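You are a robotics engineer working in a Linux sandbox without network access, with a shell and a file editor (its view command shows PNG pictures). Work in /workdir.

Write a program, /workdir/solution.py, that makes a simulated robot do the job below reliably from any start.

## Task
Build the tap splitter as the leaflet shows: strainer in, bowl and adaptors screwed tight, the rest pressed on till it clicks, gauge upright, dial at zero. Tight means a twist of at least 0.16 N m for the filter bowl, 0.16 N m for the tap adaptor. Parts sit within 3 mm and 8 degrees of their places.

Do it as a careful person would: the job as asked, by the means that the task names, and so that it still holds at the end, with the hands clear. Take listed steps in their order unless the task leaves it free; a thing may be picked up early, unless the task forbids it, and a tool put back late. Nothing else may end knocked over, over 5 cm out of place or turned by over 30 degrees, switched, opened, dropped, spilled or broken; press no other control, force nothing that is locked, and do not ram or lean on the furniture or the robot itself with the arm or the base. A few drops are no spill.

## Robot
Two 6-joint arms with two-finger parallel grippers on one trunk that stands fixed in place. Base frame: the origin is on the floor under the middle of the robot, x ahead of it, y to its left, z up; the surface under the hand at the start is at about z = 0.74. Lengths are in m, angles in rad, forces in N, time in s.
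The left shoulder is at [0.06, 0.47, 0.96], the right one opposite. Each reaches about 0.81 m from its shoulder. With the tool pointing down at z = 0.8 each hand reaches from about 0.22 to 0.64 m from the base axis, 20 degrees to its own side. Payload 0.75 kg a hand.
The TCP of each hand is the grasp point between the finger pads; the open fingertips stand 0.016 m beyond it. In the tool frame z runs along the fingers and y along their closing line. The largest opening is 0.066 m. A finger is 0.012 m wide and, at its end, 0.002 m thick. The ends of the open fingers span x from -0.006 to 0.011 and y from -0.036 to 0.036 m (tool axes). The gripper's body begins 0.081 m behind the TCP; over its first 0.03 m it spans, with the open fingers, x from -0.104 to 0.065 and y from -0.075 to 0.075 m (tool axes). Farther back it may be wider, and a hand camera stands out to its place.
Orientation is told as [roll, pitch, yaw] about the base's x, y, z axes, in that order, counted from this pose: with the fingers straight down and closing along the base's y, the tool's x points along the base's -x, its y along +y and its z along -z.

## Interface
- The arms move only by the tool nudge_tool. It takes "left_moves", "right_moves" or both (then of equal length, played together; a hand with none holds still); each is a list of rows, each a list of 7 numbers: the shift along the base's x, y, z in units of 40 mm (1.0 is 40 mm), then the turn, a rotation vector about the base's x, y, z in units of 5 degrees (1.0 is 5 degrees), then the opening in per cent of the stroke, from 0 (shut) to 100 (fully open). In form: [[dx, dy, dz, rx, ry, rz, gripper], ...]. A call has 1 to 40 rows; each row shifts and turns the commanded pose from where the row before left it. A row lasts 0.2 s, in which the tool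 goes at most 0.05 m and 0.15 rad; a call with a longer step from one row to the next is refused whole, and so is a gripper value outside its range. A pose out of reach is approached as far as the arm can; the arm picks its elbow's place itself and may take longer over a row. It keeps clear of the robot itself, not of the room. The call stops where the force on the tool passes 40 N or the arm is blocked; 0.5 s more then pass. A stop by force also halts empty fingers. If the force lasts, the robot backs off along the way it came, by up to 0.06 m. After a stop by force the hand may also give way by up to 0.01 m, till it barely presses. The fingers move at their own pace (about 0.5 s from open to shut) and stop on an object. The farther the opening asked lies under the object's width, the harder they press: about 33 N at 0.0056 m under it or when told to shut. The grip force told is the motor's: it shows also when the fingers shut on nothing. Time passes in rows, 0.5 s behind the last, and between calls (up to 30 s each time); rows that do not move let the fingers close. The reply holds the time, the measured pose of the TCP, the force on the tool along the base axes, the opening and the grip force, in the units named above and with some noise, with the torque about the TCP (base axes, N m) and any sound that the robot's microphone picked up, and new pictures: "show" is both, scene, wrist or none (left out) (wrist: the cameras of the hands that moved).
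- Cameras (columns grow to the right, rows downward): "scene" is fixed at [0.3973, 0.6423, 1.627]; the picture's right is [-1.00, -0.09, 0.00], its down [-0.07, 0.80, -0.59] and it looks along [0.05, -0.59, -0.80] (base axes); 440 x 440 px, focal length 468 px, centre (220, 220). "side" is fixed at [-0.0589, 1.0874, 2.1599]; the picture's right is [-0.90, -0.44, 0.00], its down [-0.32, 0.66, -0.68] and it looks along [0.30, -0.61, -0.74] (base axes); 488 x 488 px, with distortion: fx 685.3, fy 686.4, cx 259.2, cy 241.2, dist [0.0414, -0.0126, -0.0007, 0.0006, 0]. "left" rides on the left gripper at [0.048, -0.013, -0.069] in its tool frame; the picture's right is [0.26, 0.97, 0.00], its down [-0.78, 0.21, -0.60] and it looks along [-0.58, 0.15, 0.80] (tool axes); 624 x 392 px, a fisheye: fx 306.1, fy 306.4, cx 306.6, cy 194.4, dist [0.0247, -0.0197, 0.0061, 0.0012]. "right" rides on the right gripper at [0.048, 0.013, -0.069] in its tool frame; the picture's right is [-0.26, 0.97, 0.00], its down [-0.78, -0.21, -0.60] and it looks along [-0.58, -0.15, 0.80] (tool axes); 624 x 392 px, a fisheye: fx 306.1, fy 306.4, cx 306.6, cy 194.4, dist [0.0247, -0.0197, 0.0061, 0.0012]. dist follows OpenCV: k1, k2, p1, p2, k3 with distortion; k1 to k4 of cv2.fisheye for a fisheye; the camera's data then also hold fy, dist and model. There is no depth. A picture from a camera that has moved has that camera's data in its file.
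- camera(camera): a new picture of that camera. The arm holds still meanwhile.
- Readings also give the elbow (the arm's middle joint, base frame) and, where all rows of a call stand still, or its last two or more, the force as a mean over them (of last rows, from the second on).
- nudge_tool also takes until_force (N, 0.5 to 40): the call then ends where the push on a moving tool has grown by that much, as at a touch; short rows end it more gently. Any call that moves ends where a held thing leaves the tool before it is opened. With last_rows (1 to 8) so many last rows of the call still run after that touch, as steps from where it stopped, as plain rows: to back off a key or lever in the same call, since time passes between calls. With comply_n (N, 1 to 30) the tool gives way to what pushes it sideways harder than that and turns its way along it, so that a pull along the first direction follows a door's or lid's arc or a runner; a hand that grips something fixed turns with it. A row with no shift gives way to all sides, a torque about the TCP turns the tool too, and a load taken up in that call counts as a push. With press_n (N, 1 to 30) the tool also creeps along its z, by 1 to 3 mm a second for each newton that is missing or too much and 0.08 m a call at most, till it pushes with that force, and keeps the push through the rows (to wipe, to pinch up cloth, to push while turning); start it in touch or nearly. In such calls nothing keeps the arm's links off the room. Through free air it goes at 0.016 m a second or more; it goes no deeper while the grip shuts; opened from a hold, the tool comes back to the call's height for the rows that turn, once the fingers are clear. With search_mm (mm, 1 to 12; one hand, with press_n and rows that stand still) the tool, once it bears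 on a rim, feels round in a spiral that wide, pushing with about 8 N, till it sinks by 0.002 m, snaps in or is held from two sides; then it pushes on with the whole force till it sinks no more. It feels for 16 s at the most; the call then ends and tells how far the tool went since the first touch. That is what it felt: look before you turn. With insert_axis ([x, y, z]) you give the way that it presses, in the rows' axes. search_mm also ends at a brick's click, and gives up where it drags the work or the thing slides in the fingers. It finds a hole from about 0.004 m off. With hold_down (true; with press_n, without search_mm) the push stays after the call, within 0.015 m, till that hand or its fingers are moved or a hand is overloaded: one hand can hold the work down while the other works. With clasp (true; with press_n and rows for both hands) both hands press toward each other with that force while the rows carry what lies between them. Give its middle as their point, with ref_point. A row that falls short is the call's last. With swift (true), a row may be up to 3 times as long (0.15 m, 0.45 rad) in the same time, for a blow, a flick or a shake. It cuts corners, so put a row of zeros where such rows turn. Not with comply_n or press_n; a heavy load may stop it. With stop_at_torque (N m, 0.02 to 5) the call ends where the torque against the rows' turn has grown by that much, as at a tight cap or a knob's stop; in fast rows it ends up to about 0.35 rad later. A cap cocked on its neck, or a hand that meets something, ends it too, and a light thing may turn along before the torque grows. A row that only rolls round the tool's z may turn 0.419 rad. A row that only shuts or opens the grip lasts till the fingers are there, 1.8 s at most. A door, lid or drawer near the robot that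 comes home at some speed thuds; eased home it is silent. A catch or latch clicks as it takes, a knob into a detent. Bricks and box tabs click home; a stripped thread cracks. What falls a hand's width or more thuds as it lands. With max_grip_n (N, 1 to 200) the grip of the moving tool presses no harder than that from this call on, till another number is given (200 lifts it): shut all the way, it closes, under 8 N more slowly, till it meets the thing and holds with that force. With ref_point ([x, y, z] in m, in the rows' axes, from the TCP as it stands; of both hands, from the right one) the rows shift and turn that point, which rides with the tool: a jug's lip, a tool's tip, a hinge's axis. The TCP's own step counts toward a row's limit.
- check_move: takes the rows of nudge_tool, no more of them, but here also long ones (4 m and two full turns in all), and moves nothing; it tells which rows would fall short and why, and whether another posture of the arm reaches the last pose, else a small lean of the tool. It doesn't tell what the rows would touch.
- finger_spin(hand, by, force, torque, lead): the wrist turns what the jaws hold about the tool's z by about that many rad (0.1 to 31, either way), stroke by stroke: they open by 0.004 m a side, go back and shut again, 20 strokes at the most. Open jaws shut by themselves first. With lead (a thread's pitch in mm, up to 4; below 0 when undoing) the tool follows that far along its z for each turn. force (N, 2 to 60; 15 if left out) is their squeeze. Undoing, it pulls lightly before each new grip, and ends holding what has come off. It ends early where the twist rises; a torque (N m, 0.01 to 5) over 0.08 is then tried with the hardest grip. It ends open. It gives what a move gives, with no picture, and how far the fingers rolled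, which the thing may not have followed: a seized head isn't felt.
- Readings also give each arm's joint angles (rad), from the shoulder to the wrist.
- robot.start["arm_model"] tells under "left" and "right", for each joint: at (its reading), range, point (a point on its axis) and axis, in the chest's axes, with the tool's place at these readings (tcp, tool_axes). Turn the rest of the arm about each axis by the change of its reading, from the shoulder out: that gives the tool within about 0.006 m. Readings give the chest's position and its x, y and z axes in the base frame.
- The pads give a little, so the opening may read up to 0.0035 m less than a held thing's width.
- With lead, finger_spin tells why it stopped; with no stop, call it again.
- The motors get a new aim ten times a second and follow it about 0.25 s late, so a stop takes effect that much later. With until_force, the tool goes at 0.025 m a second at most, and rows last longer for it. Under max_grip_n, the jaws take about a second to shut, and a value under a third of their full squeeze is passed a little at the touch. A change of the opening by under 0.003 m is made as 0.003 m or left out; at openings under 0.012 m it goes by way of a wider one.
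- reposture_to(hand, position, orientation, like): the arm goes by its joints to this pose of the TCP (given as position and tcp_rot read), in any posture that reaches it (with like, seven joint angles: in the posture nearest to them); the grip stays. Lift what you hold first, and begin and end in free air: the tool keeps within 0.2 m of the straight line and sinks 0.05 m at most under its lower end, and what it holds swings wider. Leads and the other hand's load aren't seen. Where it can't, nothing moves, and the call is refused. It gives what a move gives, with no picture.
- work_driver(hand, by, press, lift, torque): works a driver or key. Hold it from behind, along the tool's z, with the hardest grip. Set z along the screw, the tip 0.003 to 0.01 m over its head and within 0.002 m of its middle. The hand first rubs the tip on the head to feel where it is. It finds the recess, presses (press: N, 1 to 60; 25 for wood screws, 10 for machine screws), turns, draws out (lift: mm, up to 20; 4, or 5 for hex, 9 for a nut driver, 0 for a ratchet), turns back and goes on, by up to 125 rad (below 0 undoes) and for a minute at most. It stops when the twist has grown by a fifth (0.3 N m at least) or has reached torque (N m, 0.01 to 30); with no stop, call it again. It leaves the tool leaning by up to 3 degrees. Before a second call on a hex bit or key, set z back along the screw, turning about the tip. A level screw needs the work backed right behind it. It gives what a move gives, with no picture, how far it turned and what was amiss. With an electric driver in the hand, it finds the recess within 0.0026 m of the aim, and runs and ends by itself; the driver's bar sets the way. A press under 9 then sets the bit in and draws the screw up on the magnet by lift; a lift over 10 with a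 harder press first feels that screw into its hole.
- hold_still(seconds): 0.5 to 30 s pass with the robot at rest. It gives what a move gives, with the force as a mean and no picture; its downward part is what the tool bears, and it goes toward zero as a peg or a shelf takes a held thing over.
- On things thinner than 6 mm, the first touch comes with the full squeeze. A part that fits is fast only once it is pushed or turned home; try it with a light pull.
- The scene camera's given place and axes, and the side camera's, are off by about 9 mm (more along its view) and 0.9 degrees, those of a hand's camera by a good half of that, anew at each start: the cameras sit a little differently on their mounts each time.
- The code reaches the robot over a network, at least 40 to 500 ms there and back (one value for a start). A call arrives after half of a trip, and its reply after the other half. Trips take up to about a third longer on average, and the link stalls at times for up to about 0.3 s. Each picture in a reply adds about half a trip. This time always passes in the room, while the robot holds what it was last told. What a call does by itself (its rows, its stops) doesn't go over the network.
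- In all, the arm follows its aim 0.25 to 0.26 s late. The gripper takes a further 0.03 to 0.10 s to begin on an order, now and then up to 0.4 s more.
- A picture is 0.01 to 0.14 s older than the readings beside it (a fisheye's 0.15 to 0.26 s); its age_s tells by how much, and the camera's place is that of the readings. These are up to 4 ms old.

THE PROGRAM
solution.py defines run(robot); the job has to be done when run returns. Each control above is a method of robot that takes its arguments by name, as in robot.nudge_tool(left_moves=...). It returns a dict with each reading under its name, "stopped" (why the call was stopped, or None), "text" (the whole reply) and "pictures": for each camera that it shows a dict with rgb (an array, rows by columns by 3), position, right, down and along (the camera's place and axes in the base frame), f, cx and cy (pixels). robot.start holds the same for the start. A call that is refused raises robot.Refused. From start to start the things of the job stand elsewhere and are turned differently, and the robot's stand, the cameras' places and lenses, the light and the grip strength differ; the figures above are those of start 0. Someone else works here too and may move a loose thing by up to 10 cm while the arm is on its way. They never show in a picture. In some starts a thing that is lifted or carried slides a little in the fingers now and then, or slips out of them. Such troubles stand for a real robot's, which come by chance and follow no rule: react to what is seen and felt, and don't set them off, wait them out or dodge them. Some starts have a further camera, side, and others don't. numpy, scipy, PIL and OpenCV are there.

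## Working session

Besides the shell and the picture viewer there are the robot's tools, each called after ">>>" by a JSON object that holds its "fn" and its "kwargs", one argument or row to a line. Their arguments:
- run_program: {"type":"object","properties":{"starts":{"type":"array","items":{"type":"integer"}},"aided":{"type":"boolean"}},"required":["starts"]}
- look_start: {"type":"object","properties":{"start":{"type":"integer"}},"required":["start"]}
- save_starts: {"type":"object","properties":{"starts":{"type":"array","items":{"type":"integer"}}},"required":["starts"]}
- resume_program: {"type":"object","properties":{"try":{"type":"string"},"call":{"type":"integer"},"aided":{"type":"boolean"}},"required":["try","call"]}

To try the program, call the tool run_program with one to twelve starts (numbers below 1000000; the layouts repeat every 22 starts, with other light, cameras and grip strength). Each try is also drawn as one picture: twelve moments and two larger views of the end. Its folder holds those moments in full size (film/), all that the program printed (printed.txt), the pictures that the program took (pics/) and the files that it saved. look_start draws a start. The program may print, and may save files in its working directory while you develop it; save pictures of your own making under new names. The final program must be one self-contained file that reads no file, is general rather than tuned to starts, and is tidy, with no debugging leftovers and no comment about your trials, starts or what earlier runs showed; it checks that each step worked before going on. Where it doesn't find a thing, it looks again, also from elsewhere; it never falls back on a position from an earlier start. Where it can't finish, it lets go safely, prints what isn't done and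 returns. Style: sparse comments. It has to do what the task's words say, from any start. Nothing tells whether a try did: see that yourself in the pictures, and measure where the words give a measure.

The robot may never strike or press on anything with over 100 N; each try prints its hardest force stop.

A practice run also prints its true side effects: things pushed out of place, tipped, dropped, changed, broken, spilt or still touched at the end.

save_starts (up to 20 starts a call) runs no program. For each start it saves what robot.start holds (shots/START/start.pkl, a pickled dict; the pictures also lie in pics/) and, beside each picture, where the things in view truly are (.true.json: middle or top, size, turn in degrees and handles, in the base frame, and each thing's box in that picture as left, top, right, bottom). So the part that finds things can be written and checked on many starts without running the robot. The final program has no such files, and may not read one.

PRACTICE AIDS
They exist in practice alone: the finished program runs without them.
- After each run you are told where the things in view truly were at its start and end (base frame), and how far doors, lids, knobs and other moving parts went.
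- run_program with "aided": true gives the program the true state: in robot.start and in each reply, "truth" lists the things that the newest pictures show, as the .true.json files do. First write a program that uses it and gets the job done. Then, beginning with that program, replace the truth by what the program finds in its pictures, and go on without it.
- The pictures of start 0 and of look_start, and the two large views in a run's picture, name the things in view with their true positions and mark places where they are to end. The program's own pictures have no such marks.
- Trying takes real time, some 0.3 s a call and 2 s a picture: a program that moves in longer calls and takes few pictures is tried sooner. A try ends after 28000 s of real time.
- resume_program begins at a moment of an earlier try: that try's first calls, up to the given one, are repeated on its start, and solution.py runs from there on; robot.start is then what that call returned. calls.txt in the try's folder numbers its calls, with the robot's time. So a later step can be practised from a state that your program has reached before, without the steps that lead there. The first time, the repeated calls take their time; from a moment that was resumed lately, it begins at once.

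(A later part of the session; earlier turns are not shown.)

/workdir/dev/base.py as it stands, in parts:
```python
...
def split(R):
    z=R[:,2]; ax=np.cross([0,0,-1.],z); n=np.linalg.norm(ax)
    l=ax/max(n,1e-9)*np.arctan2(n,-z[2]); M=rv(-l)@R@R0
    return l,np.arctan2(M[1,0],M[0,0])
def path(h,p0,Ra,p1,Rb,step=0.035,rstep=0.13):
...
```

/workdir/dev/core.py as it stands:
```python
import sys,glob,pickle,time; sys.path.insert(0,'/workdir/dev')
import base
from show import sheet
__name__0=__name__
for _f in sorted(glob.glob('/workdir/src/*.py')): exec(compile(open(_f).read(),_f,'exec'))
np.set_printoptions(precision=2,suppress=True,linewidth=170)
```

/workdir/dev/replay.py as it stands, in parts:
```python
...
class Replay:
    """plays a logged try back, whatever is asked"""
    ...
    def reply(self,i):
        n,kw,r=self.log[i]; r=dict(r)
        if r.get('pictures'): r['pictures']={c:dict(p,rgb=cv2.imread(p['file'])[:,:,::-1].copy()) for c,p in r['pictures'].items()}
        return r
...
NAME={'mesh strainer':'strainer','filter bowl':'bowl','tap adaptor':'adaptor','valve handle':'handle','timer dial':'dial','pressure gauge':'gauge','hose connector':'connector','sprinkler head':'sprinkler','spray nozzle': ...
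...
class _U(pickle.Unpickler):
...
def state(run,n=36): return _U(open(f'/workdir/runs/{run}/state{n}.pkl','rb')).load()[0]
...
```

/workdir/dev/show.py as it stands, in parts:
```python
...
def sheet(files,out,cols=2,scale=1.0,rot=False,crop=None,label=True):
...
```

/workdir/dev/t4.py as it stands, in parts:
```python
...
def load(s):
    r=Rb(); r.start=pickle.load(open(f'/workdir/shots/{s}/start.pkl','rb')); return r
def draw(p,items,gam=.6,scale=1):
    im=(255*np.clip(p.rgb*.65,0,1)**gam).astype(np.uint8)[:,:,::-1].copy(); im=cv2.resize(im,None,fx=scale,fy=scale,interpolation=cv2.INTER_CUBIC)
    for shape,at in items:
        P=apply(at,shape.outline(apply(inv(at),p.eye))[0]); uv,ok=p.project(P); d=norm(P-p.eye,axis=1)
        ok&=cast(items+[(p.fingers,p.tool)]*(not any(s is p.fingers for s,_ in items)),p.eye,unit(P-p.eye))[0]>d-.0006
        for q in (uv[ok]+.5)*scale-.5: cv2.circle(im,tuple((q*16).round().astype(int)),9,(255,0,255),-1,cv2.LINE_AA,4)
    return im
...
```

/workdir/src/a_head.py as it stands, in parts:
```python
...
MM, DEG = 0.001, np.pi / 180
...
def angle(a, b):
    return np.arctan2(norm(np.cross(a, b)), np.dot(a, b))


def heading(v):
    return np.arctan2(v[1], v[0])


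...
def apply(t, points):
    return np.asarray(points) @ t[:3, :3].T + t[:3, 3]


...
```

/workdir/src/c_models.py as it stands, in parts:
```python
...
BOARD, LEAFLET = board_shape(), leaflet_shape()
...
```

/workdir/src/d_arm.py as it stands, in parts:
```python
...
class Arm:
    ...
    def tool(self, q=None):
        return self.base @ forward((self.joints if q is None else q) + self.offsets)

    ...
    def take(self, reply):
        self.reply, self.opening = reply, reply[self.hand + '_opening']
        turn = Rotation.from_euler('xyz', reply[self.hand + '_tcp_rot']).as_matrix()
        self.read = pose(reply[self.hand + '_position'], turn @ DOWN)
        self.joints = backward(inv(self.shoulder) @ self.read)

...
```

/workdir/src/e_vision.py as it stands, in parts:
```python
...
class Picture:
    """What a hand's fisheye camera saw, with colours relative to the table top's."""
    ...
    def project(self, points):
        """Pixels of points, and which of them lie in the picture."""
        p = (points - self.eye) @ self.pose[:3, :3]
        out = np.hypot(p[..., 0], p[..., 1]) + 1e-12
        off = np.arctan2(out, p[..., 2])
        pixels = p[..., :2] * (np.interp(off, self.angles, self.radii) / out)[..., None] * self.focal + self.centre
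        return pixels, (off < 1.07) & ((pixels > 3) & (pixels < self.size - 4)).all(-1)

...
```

```bash
cd /workdir; cut -c1-130 runs/025_start0/printed.txt | head -120; ls runs/025_start0/pics | tail -30 | tr '\n' ' '
```

```text
checkpoint 36
handle left 1 23 23 11
  relocate handle [ 0.2  1.7 -0.3  0.  -0.   1.1] 0.38
   settle [ 0.2  0.3 -1.1 -0.   0.1  0.2]
  grip [ 1.4  0.5  0.4 -0.  -0.1 -0.1] 0.0196 0.0176 32.8
  in hand handle [-0.1  1.4  0.6  0.3  0.8 -2.1] 0.47 0.34
  in hand handle [ 0.3 -0.   0.1  0.5 -2.2 -0.1] 0.41 0.23
  board [ 0.  -0.2 -0.4 -0.1  0.2 -0. ] 0.71
checkpoint 45
   settle [-1.7  1.3 -5.   0.5  0.3 -0.1]
   settle [-0.4 -0.1 -1.7  0.1 -0.1 -0.1]
   touch [-0.3  0.   8.4 -0.1  0.3 -0.1] [1.3, -2.6, 6.2] [0.35, 0.28, 0.0] 0.0196
   push 5 [-1.   1.5  1.9  0.4  0.4 -0.2] [5.4, -5.1, 7.8] [0.12, 0.38, -0.12] 0.0187
   push 10 [-0.8  1.5  1.8  0.4  0.3 -0.1] [-8.7, 8.9, 17.0] [0.11, 0.3, -0.21] 0.0187
   push 10 [-0.8  1.5  1.8  0.4  0.3 -0.1] [-8.5, 9.1, 17.1] [0.17, 0.29, -0.2] 0.0187
   push 15 [-0.3  1.2  1.1  0.5  0.3 -0.5] [-12.0, 12.6, 21.1] [0.06, 0.01, -0.16] 0.0187
   push 15 [-0.3  1.2  1.1  0.4  0.3 -0.5] [-2.5, 2.3, 21.8] [0.27, 0.24, -0.27] 0.0187
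   push 20 [-0.3  1.3  1.1  0.4  0.3 -0.5] [-10.3, 11.0, 26.8] [0.1, -0.06, -0.22] 0.0187
   push 20 [-0.3  1.3  1.1  0.4  0.3 -0.5] [-9.9, 11.0, 26.6] [0.12, 0.01, -0.19] 0.0187
   push 25 [-0.2  1.2 -0.3  0.3  0.2 -0.6] [-5.0, 6.4, 28.9] [-0.28, -0.27, -0.15] 0.0187
   push 25 [-0.3  1.2 -0.2  0.4  0.3 -0.6] [-6.2, 6.9, 28.2] [0.05, 0.06, -0.22] 0.0187
   push 30 [-0.2  1.2 -0.3  0.3  0.2 -0.6] [-9.6, 9.6, 33.4] [-0.33, -0.07, -0.23] 0.0187
   push 30 [-0.2  1.2 -0.3  0.3  0.2 -0.6] [-8.7, 8.5, 33.2] [-0.25, -0.05, -0.2] 0.0187
   push 0 [-0.3 -0.3  0.2  0.1  0.2 -0.3] [-16.8, 15.9, 3.1] [-0.18, -0.32, 0.0] 0.0187
[([0.505, 0.01, 0.8], -86.0, 0)]
checkpoint 63
handle left 2 0 0 11
  relocate handle [ 0.1  0.1 -0.   0.   0.  -1.6] 0.43
   settle [ 1.2  0.1 -0.6 -0.   0.3 -0. ]
  grip [-1.   1.3 -0.6  0.1  0.2 -0.1] 0.0196 0.0176 33.1
  in hand handle [-0.9  0.6  0.7  0.   1.3  0.6] 0.56 0.32
   settle [-0.2  0.3 -2.5  0.3  0.2  0. ]
  set down [ 0.3 -0.2  0.1  0.2  0.1  0. ] 0.9
  relocate handle [-1.4  0.3 -0.   0.  -0.  -3.9] 0.21
handle right 1 0 0 11
  relocate handle [-0.3  0.2  0.  -0.   0.  -1.2] 0.0
Traceback (most recent call last):
  File "solution.py", line 1245, in run
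    finish(b, *bring(b, step))
               ~~~~~^^^^^^^^^
  File "solution.py", line 1215, in bring
    seat, grasp = b.hover(part, move, grasp, step)
                  ~~~~~~~^^^^^^^^^^^^^^^^^^^^^^^^^
  File "solution.py", line 1132, in hover
    self.go(arm, shifted(move.tool, Z * (step.depth + 0.025)), part, grasp)
    ~~~~~~~^^^^^^^^^^^^^^^^^^^^^^^^^^^^^^^^^^^^^^^^^^^^^^^^^^^^^^^^^^^^^^^^
  File "solution.py", line 1067, in go
    way = self.way(arm, tool, part, grasp)
  File "solution.py", line 1064, in way
    return route(arm, arm.solve(tool), self.scene(part), part and (part.shape, grasp))
  File "solution.py", line 900, in route
    ends = clearance(arm, [start, goal], opening, scene, load)
  File "solution.py", line 884, in clearance
    own = np.concatenate([fingers, BODY * [1, -arm.side, 1]] + ([] if load is None else [apply(load[1], load[0].corners[::2])]))
                                                                                         ~~~~~^^^^^^^^^^^^^^^^^^^^^^^^^^^^^^^
  File "solution.py", line 70, in apply
    return np.asarray(points) @ t[:3, :3].T + t[:3, 3]
                                ~^^^^^^^^
TypeError: 'NoneType' object is not subscriptable
gauge left 2 0 0 23
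  relocate gauge [ 0.9 -1.  -2.  -0.1  0.  -2.9] 0.69
   settle [-0.1  0.2 -1.4 -0.1  0.2  0.2]
  grip [-0.7  2.  -2.7  0.4  0.1 -0. ] 0.0422 0.0445 32.9
  in hand gauge [-0.6 -1.9 -0.7  1.   0.2 -0.2] 0.71 0.54
   settle [-0.5  0.8 -2.5  0.5  0.1 -0.2]
  set down [-0.3  1.  -2.2  0.4  0.  -0.2] 0.9
  relocate gauge [-0.1 -0.4 -2.6 -0.1  0.1  0.3] 0.68
gauge right 1 15 15 23
  relocate gauge [ 0.5  0.9  0.6 -0.1  0.  -0. ] 0.7
   settle [-1.  -1.1 -5.2 -0.5  0.1  0.1]
   settle [-0.3 -0.3 -1.1 -0.1  0.1  0. ]
  grip [ 1.1  3.  -1.1  0.5 -0.4  0.1] 0.0422 0.0445 32.8
  in hand gauge [ 1.7  1.9 -0.6 -0.8 -0.3 -0.5] 0.82 0.64
  in hand gauge [ 1.2  0.   2.4  0.9 -0.4 -2.7] 0.76 0.58
  board [ 0.6  1.   0.5 -0.1 -0.2 -0.1] 0.76
checkpoint 103
   settle [-1.6 -1.7 -6.7 -0.4  0.2  0. ]
   settle [-1.5 -0.5 -3.6 -0.   0.2  0.1]
   settle [-1.2  0.7 -1.8 -0.3  0.3  0. ]
   settle [ 1.7  0.   2.1 -0.1 -0.1  0. ]
   touch [ 1.6 -0.1 11.1 -0.  -0.3  0.1] [5.3, 3.2, 6.8] [-0.22, 0.33, 0.0] 0.042
   push 5 [ 1.8 -0.1 11.1 -0.1 -0.4  0.1] [1.9, 0.4, 11.2] [0.11, -0.24, 0.04] 0.042
   push 10 [ 1.6 -0.3 11.2 -0.1 -0.3  0.1] [10.5, 7.0, 16.6] [-0.21, 0.18, -0.01] 0.042
   push 10 [ 1.6 -0.3 11.2 -0.1 -0.3  0.1] [10.7, 8.2, 16.1] [-0.15, 0.13, -0.03] 0.042
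   push 15 [ 1.7 -0.5 11.4 -0.  -0.4  0.1] [-10.9, -7.9, 15.4] [0.26, -0.49, 0.04] 0.042
   push 15 [ 1.7 -0.4 11.3 -0.1 -0.2  0.1] [-10.7, -8.0, 15.7] [0.18, -0.49, 0.05] 0.042
   push 20 [ 1.6 -0.6 11.3 -0.1 -0.3  0.1] [12.1, 8.5, 27.3] [-0.08, 0.17, 0.0] 0.042
   push 20 [ 1.6 -0.6 11.3 -0.1 -0.3  0.1] [11.9, 9.1, 26.9] [-0.04, 0.16, 0.0] 0.042
   push 25 [ 2.3 -0.7 11.1 -0.1 -0.4  0.1] [-6.5, -6.2, 25.3] [0.2, -0.51, 0.07] 0.042
   push 25 [ 2.3 -0.7 11.1 -0.1 -0.4  0.1] [-6.6, -5.2, 26.2] [0.18, -0.53, 0.06] 0.042
   push 30 [ 2.4 -1.  10.9 -0.  -0.5  0.2] [11.6, 8.9, 33.1] [-0.15, -0.04, -0.03] 0.042
   push 30 [ 2.4 -1.  10.9 -0.  -0.5  0.2] [10.6, 7.5, 32.9] [-0.19, -0.01, 0.0] 0.042
   push 0 [-0.   1.3 -0.6  0.1  0.   0. ] [3.3, 3.1, 2.9] [-0.14, 0.28, -0.05] 0.042
[]
checkpoint 123
dial left 1 15 15 11
  relocate dial [ 0.6 -2.6  0.  -0.   0.  -0.5] 0.4
   settle [-2.  -0.9 -4.  -0.1  0.6  0.1]
   settle [ 1.1  0.2 -1.5 -0.  -0.1 -0.2]
  grip [ 1.   1.8 -0.5  0.3 -0.1 -0. ] 0.0405 0.041 33.0
  in hand dial [-2.3  0.5  1.1  0.9  3.9  1. ] 0.56 0.52
  in hand dial [ 0.2  0.1 -0.4 -0.3  0.1  0. ] 0.55 0.43
  board [ 0.  -0.6 -0.3 -0.1  0.1  0.1] 0.67
checkpoint 134
   settle [-1.3 -0.2 -4.2  0.3  0.4 -0.2]
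   settle [ 0.3  0.7 -4.7  0.4  0.  -0.3]
   settle [-0.1 -1.7  0.7 -0.2 -0.1  0.1]
   settle [ 0.  -0.5  1.3  0.1  0.2  0.2]
   touch [-0.2  0.4 11.2  0.1  0.2  0.1] [3.6, -5.0, 7.4] [0.32, 0.3, 0.0] 0.0405
   push 5 [-0.1  0.5 11.1 -0.2  0.1  0.2] [-2.8, 3.1, 12.0] [-0.01, -0.2, 0.01] 0.0405
   push 10 [-1.1  1.1  4.6  0.1  0.2  0.1] [-4.0, 1.3, 9.1] [-0.26, -0.33, -0.13] 0.0405
   push 10 [-1.1  1.   4.5  0.1  0.2 -0.1] [-0.6, 0.6, 15.6] [0.16, 0.34, -0.1] 0.0405
   push 15 [-1.   1.   4.1  0.1  0.2 -0.2] [5.8, -3.8, 20.0] [0.23, 0.43, -0.04] 0.0405
   push 15 [-0.7  1.   3.5 -0.   0.1 -0.2] [5.4, -3.0, 19.9] [0.21, 0.39, -0.06] 0.0405
   [145] None ['heard: snap']
   push 20 [-0.7  0.9  2.4  0.1  0.2 -0.2] [-10.6, 8.2, 20.6] [-0.42, -0.21, -0.18] 0.0405
   push 20 [-0.7  0.8  2.4  0.1  0.2 -0.1] [-5.6, 5.3, 21.6] [-0.06, 0.07, -0.12] 0.0405
   push 25 [-0.4  0.9  2.1 -0.1  0.1 -0.1] [10.5, -6.8, 31.6] [0.29, 0.24, -0.09] 0.0405
   push 25 [-0.3  0.9  1.1 -0.2  0.1 -0.1] [-4.5, 3.6, 28.5] [-0.34, -0.47, -0.03] 0.0405
   push 30 [-0.3  0.9  1.1 -0.1  0.  -0.1] [11.6, -9.4, 34.4] [0.01, 0.24, -0.01] 0.0405
082_left.json 082_left.png 087_left.json 087_left.png 093_left.json 093_left.png 097_right.json 097_right.png 101_left.json 101_left.png 107_left.json 107_left.png 112_left.json 112_left.png 116_right.json 116_right.png 123_right.json 123_right.png 127_right.json 127_right.png 149_right.json 149_right.png 152_left.json 152_left.png 159_left.json 159_left.png 161_left.json 161_left.png 183_left.json 183_left.png 
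```

```bash
cd /workdir; cat dev/mont.py dev/show.py; ls runs/025_start0/pics/*.png | xargs -n1 basename | tr '\n' ' '; echo; ls runs/025_start5/pics/*.png | xargs -n1 basename | tr '\n' ' '; cut -c1-120 runs/025_start10/printed.txt | grep -v settle | head -75
```

```text
import pickle, numpy as np, cv2, sys
def load(s): return pickle.load(open(f'/workdir/shots/{s}/start.pkl','rb'))
if __name__=='__main__':
  for s in range(20):
    d=load(s)
    print(s,{c:(p['rgb'].shape[:2],np.round(p['position'],2).tolist(),p['f']) for c,p in d['pictures'].items()}, d['chest position'], d['arm_model']['left']['point'][1])
  for cam in ['scene']:
    for k,rng in enumerate([range(0,12),range(12,20)]):
      ims=[cv2.resize(load(s)['pictures'][cam]['rgb'],(440,440)) for s in rng]
      rows=[np.hstack(ims[i:i+4]) for i in range(0,len(ims),4)]
      cv2.imwrite(f'/workdir/view/m_{cam}{k}.png',np.vstack(rows)[:,:,::-1])
import sys,cv2,numpy as np,glob,os
def sheet(files,out,cols=2,scale=1.0,rot=False,crop=None,label=True):
    ims=[]
    for f in files:
        im=cv2.imread(f) if isinstance(f,str) else f
        if crop: im=im[crop[1]:crop[3],crop[0]:crop[2]]
        if rot: im=im[::-1,::-1]
        im=cv2.resize(np.ascontiguousarray(im),None,fx=scale,fy=scale,interpolation=cv2.INTER_CUBIC if scale>1 else cv2.INTER_AREA)
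        if label and isinstance(f,str): cv2.putText(im,os.path.basename(f)[:-4],(3,14),0,0.5,(0,255,255),1)
        ims.append(im)
    H=max(i.shape[0] for i in ims); W=max(i.shape[1] for i in ims)
    ims=[np.pad(i,((0,H-i.shape[0]),(0,W-i.shape[1]),(0,0))) for i in ims]
    while len(ims)%cols: ims.append(ims[0]*0)
    cv2.imwrite(out,np.vstack([np.hstack(ims[i:i+cols]) for i in range(0,len(ims),cols)]))
if __name__=='__main__':
    import argparse
    a=argparse.ArgumentParser(); a.add_argument('run'); a.add_argument('ids',nargs='*'); a.add_argument('-c',type=int,default=2); a.add_argument('-s',type=float,default=1); a.add_argument('-r',action='store_true'); a.add_argument('-x',type=int,nargs=4); a.add_argument('-o',default='/workdir/view/v.png')
    a=a.parse_args()
    d=sorted(glob.glob(f'/workdir/runs/{a.run}*'))[0]
    fs=[f for i in a.ids for f in sorted(glob.glob(f'{d}/pics/{i.zfill(3) if i.isdigit() else i}*.png'))]
    sheet(fs,a.o,a.c,a.s,a.r,a.x)
000_left.png 000_right.png 000_scene.png 000_side.png 003_left.png 007_right.png 010_left.png 013_left.png 015_left.png 018_left.png 020_left.png 023_left.png 025_left.png 030_right.png 033_right.png 035_right.png 038_right.png 040_right.png 043_right.png 045_right.png 050_left.png 056_left.png 058_left.png 079_left.png 082_left.png 087_left.png 093_left.png 097_right.png 101_left.png 107_left.png 112_left.png 116_right.png 123_right.png 127_right.png 149_right.png 152_left.png 159_left.png 161_left.png 183_left.png 
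000_left.png 000_right.png 000_scene.png 000_side.png 003_left.png 007_right.png 010_left.png 013_left.png 015_left.png 018_left.png 020_left.png 023_left.png 025_left.png 030_right.png 033_right.png 035_right.png 038_right.png 040_right.png 043_right.png 045_right.png 050_left.png 057_left.png checkpoint 36
handle left 1 8 7 11
  relocate handle [ 0.1 -0.4 -0.3  0.   0.   0.5] 0.44
  grip [-0.4  0.3 -0.2  0.1  0.2  0. ] 0.0165 0.0176 32.1
  in hand handle [-1.  -0.2  0.5  2.4  3.4 -7.1] 0.64 0.29
  in hand handle [ 0.5 -0.1 -0.5  0.9  0.8  0. ] 0.64 0.36
  board [ 0.3 -0.9  0.3  0.1 -0.2  0. ] 0.72
checkpoint 45
   touch [ 0.6  1.8 11.   0.3  0.2  0.1] [-20.5, 19.2, 5.4] [0.06, 0.0, 0.03] 0.0165
   push 5 [ 0.9  1.7 11.   0.1  0.1  0.1] [-10.4, 9.2, 6.2] [0.07, 0.13, -0.01] 0.0165
   push 10 [ 1.   1.5 10.9  0.   0.2  0.1] [6.3, -5.3, 14.5] [0.21, 0.25, -0.05] 0.0165
   push 10 [ 1.   1.5 10.9  0.   0.2  0.1] [7.8, -5.1, 12.7] [0.22, 0.24, -0.02] 0.0165
   push 15 [0.9 2.3 9.8 0.2 0.2 0.2] [-13.6, 13.9, 18.0] [-0.3, -0.08, -0.03] 0.0162
   push 15 [0.9 2.2 9.8 0.2 0.2 0.1] [-5.1, 7.3, 20.3] [-0.05, 0.26, -0.01] 0.0162
   push 20 [ 0.7  6.1 -3.6  1.1  1.   0.2] [6.5, -3.8, 18.7] [-0.01, -0.16, -0.06] 0.0145
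   push 20 [ 1.   6.1 -3.9  0.9  0.7  0.3] [12.5, -9.2, 33.3] [0.38, 0.47, -0.03] 0.0145
   [58] stopped in row 3 (left hand): the force on the tool passed its limit at 43 N (the readings are from after the st
   push 25 [ 0.4  6.4 -3.3  0.9  1.   0.2] [-16.4, 14.8, -0.2] [-0.08, -0.24, -0.01] 0.0145
   push 25 [ 0.6  6.2 -3.8  0.6  0.4  0.6] [-5.4, 7.8, 28.2] [-0.2, 0.03, -0.05] 0.0145
   [60] stopped in row 3 (left hand): the force on the tool passed its limit at 40 N (the readings are from after the st
   push 30 [ 0.2  6.5 -3.4  0.7  0.5  0.6] [-17.1, 14.6, -1.2] [-0.11, -0.25, 0.0] 0.0145
   [61] stopped in row 4 (left hand): the force on the tool passed its limit at 40 N (the readings are from after the st
   push 30 [ 0.1  6.4 -3.3  0.5  0.4  0.5] [-15.3, 16.1, -0.3] [-0.13, -0.3, -0.02] 0.0145
   push 0 [ 0.5 -0.4  0.9 -0.1 -0.  -0. ] [-9.5, 7.5, 1.0] [0.19, 0.11, 0.02] 0.0145
[]
checkpoint 65
Traceback (most recent call last):
  File "solution.py", line 1245, in run
    finish(b, *bring(b, step))
               ~~~~~^^^^^^^^^
  File "solution.py", line 1210, in bring
    cost, moves = plan(b.arms, part, b.board @ step.seat, b.scene(part)); move = moves[0]
                                                                                 ~~~~~^^^
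IndexError: list index out of range
gauge left 2 15 15 23
  relocate gauge [ 2.7 -0.8 -3.2  0.  -0.   5.5] 0.68
  grip [ 1.  -0.4  0.2  0.2 -0.4 -0.1] 0.0426 0.0445 31.9
  in hand gauge [ 0.9  0.2  0.2 -0.2 -0.5  0. ] 0.78 0.5
  set down [ 1.8  1.4 -0.6 -0.3 -0.3  0.7] 0.7
  relocate gauge [ 0.2  0.2 -2.1 -0.  -0.  -0.1] 0.69
gauge right 1 22 23 23
  relocate gauge [-0.3 -0.8  0.1 -0.   0.   0.1] 0.68
  grip [ 0.9  0.2 -0.9  0.4 -0.1  0.2] 0.0423 0.0445 31.9
  in hand gauge [ 1.   0.8  0.2  1.  -0.2  0.3] 0.86 0.65
  in hand gauge [ 0.   0.  -0.1 -0.1  0.  -0. ] 0.81 0.58
  board [-0.2  0.2  0.7  0.1 -0.3 -0. ] 0.71
checkpoint 91
   touch [-0.3  0.4  8.  -0.1  0.2 -0. ] [1.5, -0.4, 4.8] [-0.21, 0.2, 0.01] 0.0423
   push 5 [-0.3 -0.4  0.6 -0.4  0.3 -0. ] [-12.8, -9.1, 2.1] [0.22, -0.3, -0.03] 0.0423
   [98] None ['heard: snap']
   push 10 [ 0.5 -0.1 -2.2  0.1  0.5 -0.2] [4.5, 3.4, 15.7] [0.02, 0.25, 0.03] 0.0423
   push 10 [ 0.5  0.  -2.2  0.1  0.5 -0.2] [1.1, 0.2, 16.6] [-0.02, 0.41, 0.09] 0.0423
   push 15 [ 0.6  0.  -2.3  0.2  0.6 -0.3] [-11.3, -10.2, 18.9] [0.17, 0.25, 0.07] 0.0423
   push 15 [ 0.6  0.  -2.3  0.2  0.6 -0.3] [-11.7, -9.5, 19.9] [0.2, 0.29, 0.09] 0.0423
   push 20 [ 0.8  0.  -2.5  0.2  0.6 -0.3] [-17.3, -12.6, 24.0] [0.37, -0.37, -0.16] 0.0423
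   push 20 [ 0.8  0.  -2.5  0.2  0.6 -0.3] [-17.1, -13.1, 23.5] [0.37, -0.37, -0.16] 0.0423
   push 25 [ 0.9  0.3 -3.6  0.4  0.5 -0.3] [12.4, 10.1, 35.3] [0.05, 0.16, 0.01] 0.0423
   push 25 [ 0.9  0.3 -3.6  0.4  0.5 -0.3] [4.6, 3.2, 35.0] [0.05, 0.11, -0.01] 0.0423
   push 30 [ 0.8  0.3 -3.6  0.4  0.5 -0.3] [6.2, 4.3, 37.5] [0.09, 0.26, 0.02] 0.0423
   push 30 [ 0.8  0.3 -3.6  0.4  0.5 -0.3] [7.2, 4.9, 37.7] [0.07, 0.22, 0.01] 0.0423
   push 0 [-0.2 -0.1  0.2  0.1 -0.   0.1] [8.4, 5.9, 10.3] [-0.24, 0.39, 0.12] 0.0423
[([0.559, -0.045, 0.811], -89.0, 0)]
checkpoint 111
dial left 2 15 15 11
  relocate dial [ 2.3 -1.  -0.7 -0.  -0.  -0.9] 0.55
  grip [ 0.5 -1.  -0.8 -0.1 -0.3 -0.1] 0.0409 0.041 32.2
  in hand dial [-0.1  0.7  3.3  3.1  2.4  1.6] 0.7 0.59
  set down [-0.3  0.7 -0.4 -0.3  0.2 -0.1] 4.1
  relocate dial [-0.8  0.2 -0.3 -0.   0.   1. ] 0.52
dial left 1 8 7 10
  relocate dial [-0.2  0.6 -0.7  0.   0.   0. ] 0.55
  grip [-2.4 -0.   0.1 -0.2  0.4 -0. ] 0.0409 0.041 32.1
  in hand dial [-1.5 -1.1  3.5  0.7  3.5 -0.1] 0.64 0.57
  in hand dial [ 0.4 -0.  -0.9 -1.   0.5 -0.1] 0.61 0.47
  board [ 0.6 -0.6  0.4 -0.1 -0.3  0.1] 0.73
```

```bash
cd /workdir/dev; cat t4.py | head -26; python3 show.py 025_start0 50 56 58 82 87 97 -c 2
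```

```text
from core import *
class Rb: pass
def load(s):
    r=Rb(); r.start=pickle.load(open(f'/workdir/shots/{s}/start.pkl','rb')); return r
def draw(p,items,gam=.6,scale=1):
    im=(255*np.clip(p.rgb*.65,0,1)**gam).astype(np.uint8)[:,:,::-1].copy(); im=cv2.resize(im,None,fx=scale,fy=scale,interpolation=cv2.INTER_CUBIC)
    for shape,at in items:
        P=apply(at,shape.outline(apply(inv(at),p.eye))[0]); uv,ok=p.project(P); d=norm(P-p.eye,axis=1)
        ok&=cast(items+[(p.fingers,p.tool)]*(not any(s is p.fingers for s,_ in items)),p.eye,unit(P-p.eye))[0]>d-.0006
        for q in (uv[ok]+.5)*scale-.5: cv2.circle(im,tuple((q*16).round().astype(int)),9,(255,0,255),-1,cv2.LINE_AA,4)
    return im
if __name__=='__main__':
  ims=[]; TB=(TABLETOP,pose((0,0,TABLE)))
  for s in range(0,22):
    r=load(s)
    for h in ('left','right'):
        a=Arm(r,h); p=Picture(r.start['pictures'][h],a); t0=time.time()
        at,H,met=fit(p.fingers,p.tool,[p],[],[.008]*3+[.012]*3,(40,25,12,6,3,2),prior=p.tool)
        a.mount=inv(at)@p.pose; p.refresh(); e=between(a.stated_mount,a.mount); t1=time.time()
        b=[p.backdrop([TB])]
        c=scan(BOARD,[pose((.5,0,TABLE),rot(Z*y*DEG)) for y in range(-180,180,10)],[p],b,.12,13,30)
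        c=scan(BOARD,[moved(c[0],np.r_[0,0,0,0,0,y*DEG]) for y in range(-6,7,3)],[p],b,.016,9,40)
        B,H,m2=fit(BOARD,c[0],[p],[TB],[.03]*3+[.06]*3,(16,10,6,3,2))
        print(s,h,e[:3]*1e3,e[3:]/DEG,round(met,2),'board',B[:3,3]*1e3,rotvec(B[:3,:3]@rot(Z*np.pi/2))/DEG,round(m2,2),round(t1-t0,2),round(time.time()-t1,2))
        if s in (2,10,14,15,9,17): ims.append(draw(p,[(BOARD,B),(p.fingers,p.tool)]))
  sheet(ims,'/workdir/view/v.png',3,.85)
```

View /workdir/view/v.png

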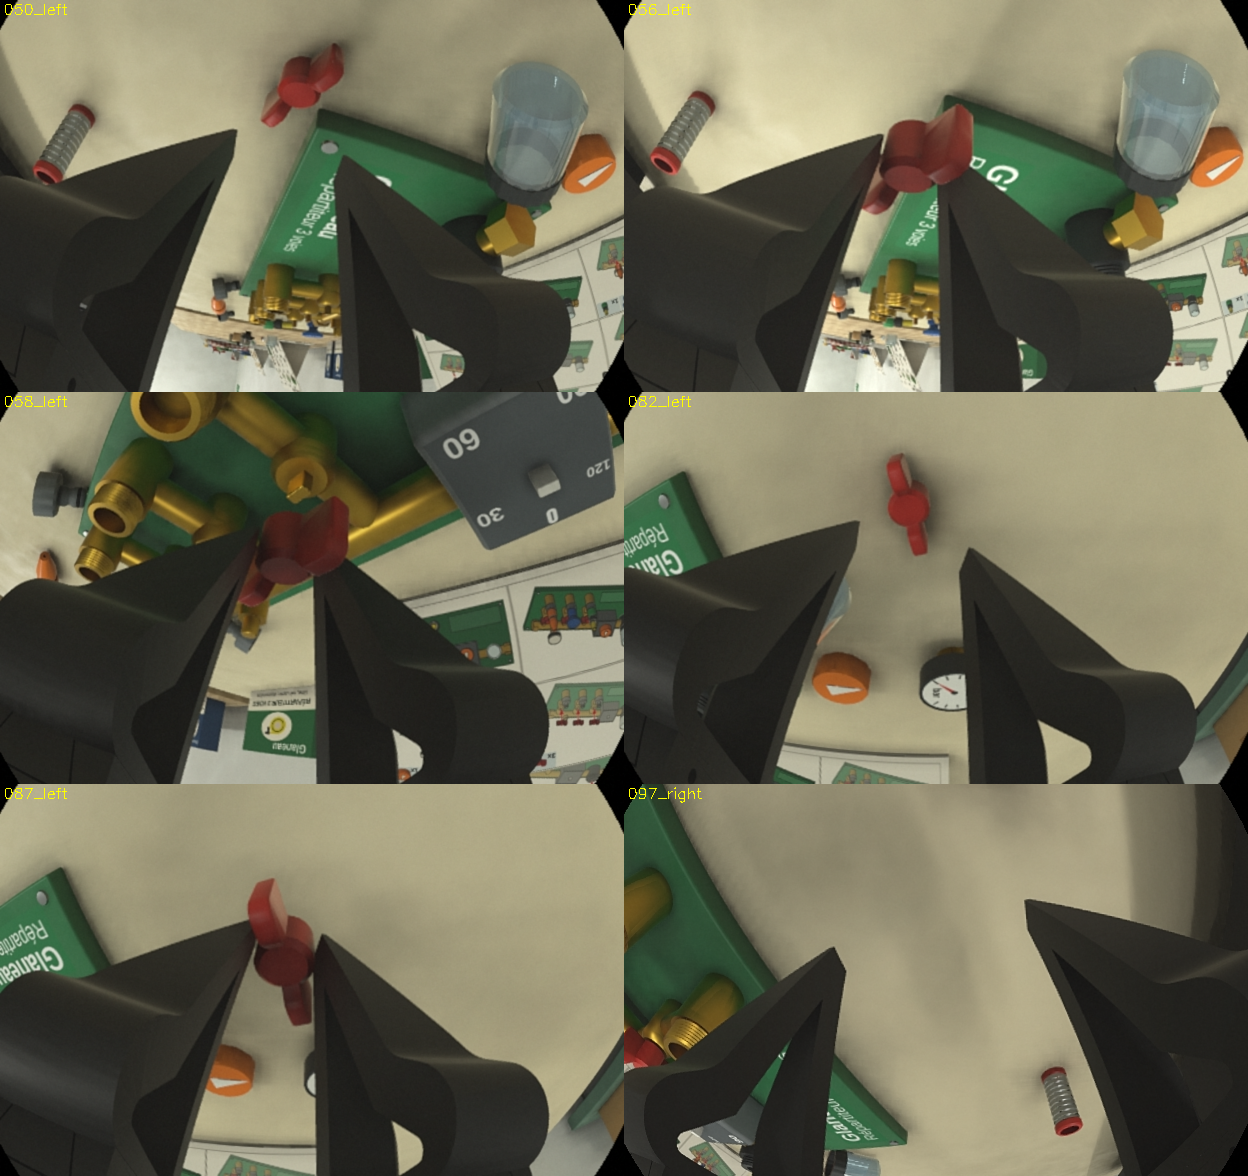

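```bash
cd /workdir/dev; cat core.py; cat >> replay.py <<'E'
def pictures(run):
    """the pictures of a run after its calibration, by file number; with the truth of aided runs"""
    R=Replay(run); b=state(run,36); R.i=36; out={}
    for i in range(36,len(R.log)):
        n,kw,r=R.log[i]
        if n=='camera':
            arm=[a for a in b.arms if a.hand==kw['camera']][0]; r=R.reply(i)
            p=Picture(r['pictures'][arm.hand],arm); p.truth=r.get('truth'); p.call=i+1
            out[int(os.path.basename(r['pictures'][arm.hand]['file']).split('_')[0])]=p
        elif 'left_position' in r:
            for a in b.arms: a.take(r)
    return b,out
def hover(run,n): return _U(open(f'/workdir/runs/{run}/state{n}.pkl','rb')).load()
def crop(p,items,centre,half=70,scale=4,plain=False):
    u,v=p.project(centre[None])[0][0]; u=int(np.clip(u,half,p.size[0]-half)); v=int(np.clip(v,half,p.size[1]-half))
    return draw(p,[] if plain else items,scale=scale)[(v-half)*scale:(v+half)*scale,(u-half)*scale:(u+half)*scale]
E
cat > t22.py <<'E'
from replay import *
from show import sheet
ims=[]
for run,ns in (('025_start0',(45,103,134)),('025_start10',(45,91,139))):
    _,P=pictures(run)
    for n in ns:
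        b,(part,move,grasp,seat,step)=hover(run,n); p=[q for q in P.values() if q.call==n][0]
        at=p.tool@grasp
        t=[t for t in p.truth if NAME.get(t['name'])==part.kind and t['centre'][2]>.8]
        print(run,n,part.kind,apply(at,part.shape.middle).round(4),round(heading(at[:2,0])/DEG,1),round(angle(at[:3,2],Z)/DEG,1),[(x['centre'],x['yaw'],x['tilt']) for x in t])
        ims.append(crop(p,[(part.shape,at),(BOARD,b.board),(p.fingers,p.tool)],apply(at,[0,0,0.0]),100,2))
sheet(ims,'/workdir/view/v.png',3)
E
python3 t22.py
```

```text
import sys,glob,pickle,time; sys.path.insert(0,'/workdir/dev')
import base
from show import sheet
__name__0=__name__
for _f in sorted(glob.glob('/workdir/src/*.py')): exec(compile(open(_f).read(),_f,'exec'))
np.set_printoptions(precision=2,suppress=True,linewidth=170)
025_start0 45 handle [0.51 0.01 0.83] 91.7 1.9 [([0.504, 0.01, 0.827], -91.0, 0)]
025_start0 103 gauge [ 0.56 -0.1   0.84] -87.1 1.6 [([0.557, -0.097, 0.842], -87.0, 1)]
025_start0 134 dial [0.55 0.09 0.83] -91.3 5.1 [([0.549, 0.087, 0.832], -89.0, 1)]
025_start10 45 handle [0.5  0.06 0.83] -82.8 3.9 [([0.502, 0.062, 0.829], -84.0, 1)]
025_start10 91 gauge [ 0.56 -0.05  0.84] -90.5 0.5 [([0.562, -0.047, 0.839], -90.0, 1)]
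025_start10 139 dial [0.55 0.13 0.85] -90.1 4.8 [([0.551, 0.137, 0.848], -91.0, 2)]
```

View /workdir/view/v.png

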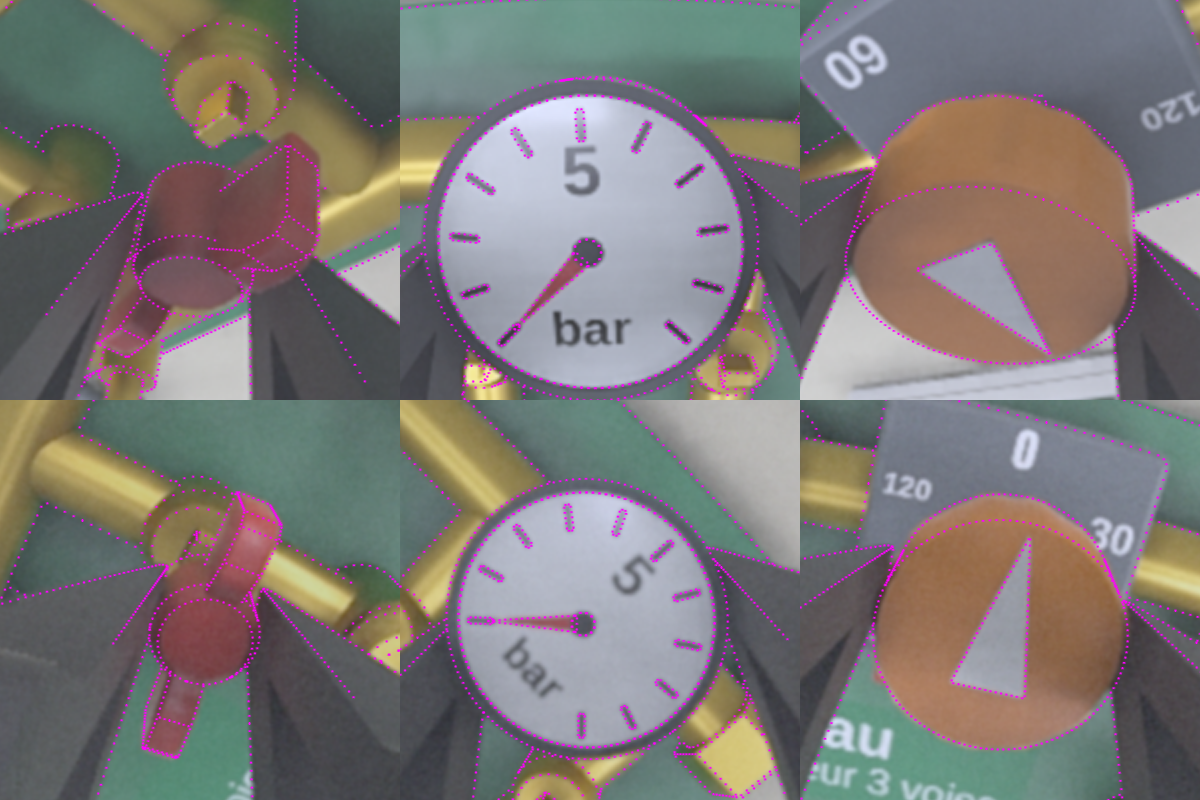

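```bash
cd /workdir/dev; cat mfit.py fitparts.py | cut -c1-220
```

```text
import sys; sys.path.insert(0,'/workdir/dev')
import pickle
import base
exec(open('/workdir/src/a_head.py').read()+open('/workdir/src/b_shape.py').read())
np.set_printoptions(precision=2,suppress=True,linewidth=170)
def pj(c,Pc): return base.proj(c,Pc,np.eye(3),np.zeros(3))
def measure(c,T,shape,reach,occl=(),mask=None,strong_only=False):
    "T: object in camera. returns idx, uv, n, cand pos, cand weight"
    eye=inv(T)[:3,3]; P,tg=shape.outline(eye); Pc=apply(T,P); dist=norm(Pc,axis=1)
    uv=pj(c,Pc); t2=pj(c,Pc+1e-4*tg@T[:3,:3].T)-uv; L=norm(t2,axis=1); n=unit(t2)[:,::-1]*[1,-1]
    H,W=c['rgb'].shape[:2]
    ok=(dist>0.02)&(Pc[:,2]>0.3*dist)&(uv[:,0]>4)&(uv[:,0]<W-5)&(uv[:,1]>4)&(uv[:,1]<H-5)&(L*dist/1e-4/c['f']>0.25)
    i=np.flatnonzero(ok); scene=[(shape,T)]+list(occl)
    d,_,_=cast(scene,np.zeros(3),unit(Pc[i])); i=i[d>dist[i]-0.0005]
    if mask is not None: i=i[mask[uv[i,1].round().astype(int),uv[i,0].round().astype(int)]>0]
    if len(i)<5: return None
    da,ca,ia=cast(scene,np.zeros(3),base.rays(c,uv[i]-1.5*n[i])); db,cb,ib=cast(scene,np.zeros(3),base.rays(c,uv[i]+1.5*n[i]))
    strong=ca!=cb; keep=(ia<=0)&(ib<=0)
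    if strong_only: keep&=strong
    i,strong,ca,cb=i[keep],strong[keep],ca[keep],cb[keep]
    if len(i)<5: return None
    o=np.arange(-reach-1.5,reach+1.6,0.5); G=(uv[i,None]+o[None,:,None]*n[i,None]).astype(np.float32)
    if 'f32' not in c: c['f32']=cv2.GaussianBlur(c['rgb'].astype(np.float32),(0,0),0.5)
    tv=(n[i,None,::-1]*[1,-1]).astype(np.float32)
    pr=sum(cv2.remap(c['f32'],(G+s*tv)[...,0],(G+s*tv)[...,1],cv2.INTER_CUBIC,borderMode=cv2.BORDER_REPLICATE) for s in (-1,0,1))/3
    g=norm(pr[:,2:]-pr[:,:-2],axis=2); a,b,cc=g[:,:-2],g[:,1:-1],g[:,2:]
    pk=(b>a)&(b>=cc); pos=o[2:-2]+0.5*np.where(pk,0.5*(a-cc)/np.minimum(a-2*b+cc,-1e-6),0)
    w=np.where(pk,b**2/(b**2+12**2),0)*np.where(strong,1,0.5)[:,None]*(b/b.max(1,keepdims=True).clip(1e-6))
    return dict(i=i,uv=uv[i],n=n[i],pos=pos,w=w,strong=strong,ca=ca,cb=cb,Pc=Pc[i])
def jac(c,m,dP):  # dP (N,3,K) camera-frame motion
    J=np.stack([((pj(c,m['Pc']+1e-6*e)-m['uv'])*m['n']).sum(1)/1e-6 for e in np.eye(3)],1)
    return np.einsum('nk,nkp->np',J,dP)
def twist(P,centre=0):
    D=P-centre; return np.concatenate([np.broadcast_to(np.eye(3),(len(P),3,3)),np.stack([np.cross(e,D) for e in np.eye(3)],-1)],-1)
def em(m,s,sig):
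    r=m['w']*np.exp(-0.5*((m['pos']-s[:,None])/sig)**2); tot=r.sum(1)
    return (r*m['pos']).sum(1)/(tot+1e-9),tot/(tot+0.1)*np.where(m['strong'],1,0.4)
def overlay(c,m,scale=3,box=None,gam=0.7):
    im=(255*(c['rgb']/255.)**gam).astype(np.uint8)[:,:,::-1]; uv=m['uv']
    if box is None:
        mid=(uv.min(0)+uv.max(0))/2; h=(uv.max(0)-uv.min(0)).max()/2+6; box=(mid[0]-h,mid[1]-h,mid[0]+h,mid[1]+h); scale=scale/(2*h)
    M=np.array([[-scale,0,scale*box[2]],[0,-scale,scale*box[3]]],float)
    im=cv2.warpAffine(im,M,(int(round((box[2]-box[0])*scale)),int(round((box[3]-box[1])*scale))),flags=cv2.INTER_CUBIC)
    for p,s in zip(uv@M[:,:2].T+M[:,2],m['strong']): cv2.circle(im,tuple((p*16).round().astype(int)),14,(255,0,255) if s else (255,255,0),-1,cv2.LINE_AA,4)
    return im
def bundle(build,par,views,sched,fixed=(),psig=2.0,vsig=(0.005,0.03),obj=None,strong_only=False):
    """views: dict with 'T' (object in camera), free per view with prior vsig; obj: shared 6-dof sigma"""
    keys=[k for k in par if k not in fixed]; p0=dict(par); K=len(keys)
    for c in views: c['dx']=np.zeros(6)
    for reach,sig in sched:
        sh=build(par); shp=[build({**par,k:par[k]+1e-4}) for k in keys]; M=[]
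        for c in views:
            m=measure(c,c['T'],sh,reach,c.get('occl',()),c.get('mask'),strong_only); c['m']=m
            if m is None: continue
            T=c['T']; eye=inv(T)[:3,3]; P=sh.outline(eye)[0][m['i']]
            dP=np.stack([(s.outline(eye)[0][m['i']]-P)/1e-4 for s in shp]+[P*0],-1)[...,:K]
            dP=np.concatenate([dP,twist(P)],-1)
            J=jac(c,m,np.einsum('ij,njk->nik',T[:3,:3],dP)); M.append((c,m,np.c_[J,J[:,K:]]))
        n=K+6+6*len(M); x=np.zeros(n)
        for sg in np.geomspace(max(sig,reach/2),sig,8):
            pw=np.r_[np.full(K,1/psig**2),1/np.array(obj if obj is not None else [1e-7]*6)**2,np.tile(1/np.repeat(vsig,3)**2,len(M))]
            H=np.diag(pw); g=-pw*np.r_[[par[k]-p0[k] for k in keys],np.zeros(6),np.concatenate([c['dx'] for c,_,_ in M])]; E=[];W=[]
            for v,(c,m,J) in enumerate(M):
                ix=np.r_[np.arange(K+6),K+6+6*v+np.arange(6)]; s=J@x[ix]; y,w=em(m,s,sg); W.append(w); E.append(y-s); w=w/sg**2/4
                H[np.ix_(ix,ix)]+=J.T@(J*w[:,None]); g[ix]+=J.T@(w*y)
            x=np.linalg.solve(H,g)
        for k,d in zip(keys,x): par[k]+=d
        for c in views: c['T']=c['T']@moved(np.eye(4),x[K:K+6])
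        for v,(c,m,J) in enumerate(M):
            d=x[K+6+6*v:][:6]; c['T']=c['T']@moved(np.eye(4),d); c['dx']+=d
        E=np.concatenate(E);W=np.concatenate(W)
    print('rms',np.sqrt((W*E**2).sum()/W.sum()).round(3),'w',W.mean().round(2),len(W))
    sd=np.sqrt(np.diag(np.linalg.inv(H))); print(', '.join(f'{k}={par[k]:.2f}'+(f'(±{s:.1f})' if s>0.15 else '') for k,s in zip(keys,sd)))
    sh=build(par)
    for c in views: c['m']=measure(c,c['T'],sh,2,c.get('occl',()),c.get('mask'),strong_only)
def fmask(V,h):
    m=np.percentile(np.array([c['rgb'].max(2) for c in V if c['hand']==h]),70,axis=0)<75
    return (~cv2.dilate(m.astype(np.uint8),np.ones((9,9))).astype(bool)).astype(np.uint8)
def zoom(c,P,fov=0.07,n=300,gam=0.6,dots=True):
    T=c['T']; eye=inv(T)[:3,3]; P=np.array(P,float)*MM
    z=unit(P-eye); x=unit(np.cross(z,Z)); y=np.cross(z,x); g=np.linspace(-fov/2,fov/2,n); Q=P+g[None,:,None]*x+g[:,None,None]*y
    uv=pj(c,apply(T,Q)).astype(np.float32); im=cv2.remap(c['rgb'],uv[...,0],uv[...,1],cv2.INTER_CUBIC)
    im=(255*(im/255.)**gam).astype(np.uint8)[:,:,::-1].copy()
    if dots and c.get('m') is not None:
        D=apply(inv(T),c['m']['Pc'])-eye; D=D/(D@z)[:,None]*norm(P-eye)
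        for p,s in zip((np.c_[D@x,D@y]/fov+.5)*(n-1),c['m']['strong']):
            if abs(p).max()<2000: cv2.circle(im,tuple((p*16).round().astype(int)),14,(255,0,255) if s else (255,255,0),-1,cv2.LINE_AA,4)
    return im
def bestviews(V,P,k):
    P=np.array(P,float)*MM; out=[]
    for c in V:
        Pc=apply(c['T'],P+np.array([[0,0,0],[.012,0,.012],[-.012,0,-.012],[0,.012,0],[0,-.012,.012]])); uv=pj(c,Pc)
        if (uv>5).all() and (uv<[618,386]).all() and (c.get('mask') is None or all(c['mask'][int(v),int(u)] for u,v in uv)):
            e=unit(inv(c['T'])[:3,3]-P); out.append((norm(Pc[0])*(1+1.0*e[2]),len(out),c))
    return [c for _,_,c in sorted(out)[:k]]
from mfit import *
from show import sheet
import d7
from kin2 import camera
x=pickle.load(open('cal1.pkl','rb'))
st,V=d7.views('007'); TR={t['name']+str(t['centre'][0]):t for t in st['truth']}
masks={h:fmask([c for c in V if c['target']],h) for h in ('left','right')}
def prof(rows,extra=None):
    par={}
    for i,r in enumerate(rows):
        if i and rows[i-1][0]!=r[0]: par[f'z{i}']=r[0]
        if not i or rows[i-1][1]!=r[1]: par[f'r{i}']=r[1]
    def b(p):
        s=Shape(1.0); out=[]; z=0
        for i,r in enumerate(rows):
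            z=p.get(f'z{i}',z); rr=p[f'r{i}'] if f'r{i}' in p else rr; out.append((z,rr)+tuple(r[2:]))
        s.lathe(out)
        if extra: extra[0](s,p,z)
        return s.done()
    if extra: par.update(extra[1])
    return b,par
def mouth(col,r): return (lambda s,p,z:s.disc(p['m'],col,(0,0,0),-Z),{'m':r})
def wings(s,p,z):
    for k in (-1,1):
        o=[(6,p['a']),(p['L'],p['b']),(p['L'],p['c']),(p['xd'],p['d']),(6,p['e'])]
        s.prism([(k*x,-p['w'],z) for x,z in o],[(k*x,p['w'],z) for x,z in o],RED)
def gface(s,p,z):
    s.disc(p['f'],WHITE,(0,0,z)); d=level(p['na']*DEG*5); n=np.cross(Z,d)
    s.slab([(d*1+n*1.1)[:2],(d*p['nl'])[:2],(d*1-n*1.1)[:2]],z,z+0.2,RED)
P={'mesh strainer':prof([(0,10,RED),(5,10),(5,9.2,MESH),(44,9.2),(44,10,RED),(50,10)],(lambda s,p,z:s.disc(p['m'],BLACK,(0,0,z)),{'m':7})),
 'filter bowl':prof([(0,21.5,BLACK),(14,21.5),(14,18.5,GLASS),(54,18.5)],mouth(BLACK,18.5)),
 'valve handle':prof([(0,9,RED),(14,9),(16,7.5)],(wings,dict(a=7,b=9,c=20,d=21,xd=19,e=15,L=22,w=2.75))),
 'timer dial':prof([(0,20.7,ORANGE),(17.5,20.7)],(lambda s,p,z:s.slab([(-p['w'],p['a']),(p['w'],p['a']),(0,p['b'])],z,z+0.1,WHITE),dict(w=6,a=-10,b=17))),
 'pressure gauge':prof([(0,9,BRASS),(14,9),(14,22,BLACK),(30,22)],(gface,dict(f=20.5,na=225/5,nl=15))),
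 'tap adaptor':prof([(0,16.3,GREY),(17,16.3),(17,8.5),(22,8.5),(26,6.8),(30,8),(34,8,BLACK),(36.5,8,GREY),(40,7)],mouth(BLACK,13.3)),
 'spray nozzle':prof([(0,14,ORANGE),(8,15),(23,14.5),(25,12,BLACK),(31,12),(31,13,ORANGE),(50,11.5),(74,6)],mouth(BLACK,8)),
 'hose connector':prof([(0,14,LIME),(8,15),(23,14.5),(25,12,BLACK),(31,12),(31,13),(41,13),(45,10.5),(45,8.5,YELLOW),(72,8.5)],mouth(BLACK,8)),
 'sprinkler head':prof([(0,14,BLUE),(8,15),(23,14.5),(25,12),(33,12),(43,23),(49,23)])}
ims=[]; OUT={}
for k,t in TR.items():
    W=[c for c in V if c['target']==k]
    if not W: continue
    b,par=P[t['name']]; sh=b(par); H=t['size'][2]
    for c in W: c['cam']=camera(c['hand'],c['r'],x[7+(0 if c['hand']=='left' else 12):][:12])[1]; c['mask']=masks[c['hand']]
    off=np.array([.005,.003,-.002] if t['centre'][1]>0 else [.010,.001,0])
    def O(a): return pose(t['centre']+off,rot(Z*a)@rot(Y*t['tilt']*DEG))@pose([0,0,-H/2])
    def sc(a):
        s=0
        for c in W:
            m=measure(c,inv(c['cam'])@O(a),sh,5,(),c['mask'],True)
            if m: s+=(m['w']*np.exp(-(m['pos']/6)**2)).max(1).mean()
        return s
    a=t['yaw']*DEG if t['tilt']<10 else max(np.arange(0,360,6)*DEG,key=sc)
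    a={'filter bowl':149*DEG,'hose connector':18*DEG,'spray nozzle':116*DEG}.get(t['name'],a)
    for c in W: c['T']=inv(c['cam'])@O(a)
    print(k,round(a/DEG))
    bundle(b,par,W,[(12,2),(8,1.5)],fixed=list(par),vsig=(5e-4,3e-3),obj=[.005]*3+[.05]*3,strong_only=True)
    bundle(b,par,W,[(3,.8),(3,.7),(3,.6),(2,.5)],vsig=(3e-4,2e-3),obj=[.003]*3+[.05]*3,psig=0.7,fixed=[q for q in par if q[0]=='z' and abs(par[q]-H*1000)<0.6 and t['tilt']<10]+(['c','d'] if 'c' in par else []))
    Os=[c['cam']@c['T']@pose([0,0,H/2]) for c in W]; E=np.array([o[:3,3]-t['centre'] for o in Os])*1e3
    print('   err',E.mean(0),'sd',E.std(0),'tilt',np.arccos(Os[0][2,2])/DEG,'yaw',heading(Os[0][:3,0])/DEG,t['yaw'])
    OUT[k]=(par,[(c['name'],c['T']) for c in W])
    for c in (W[1],W[3]):
        T=c['T']; e=inv(T)[:3,3]; ims.append(zoom(c,[0,0,H*500],max(t['size'])*1.3,290))
pickle.dump(OUT,open('parts.pkl','wb'))
sheet(ims,'/workdir/view/v.png',6)
```

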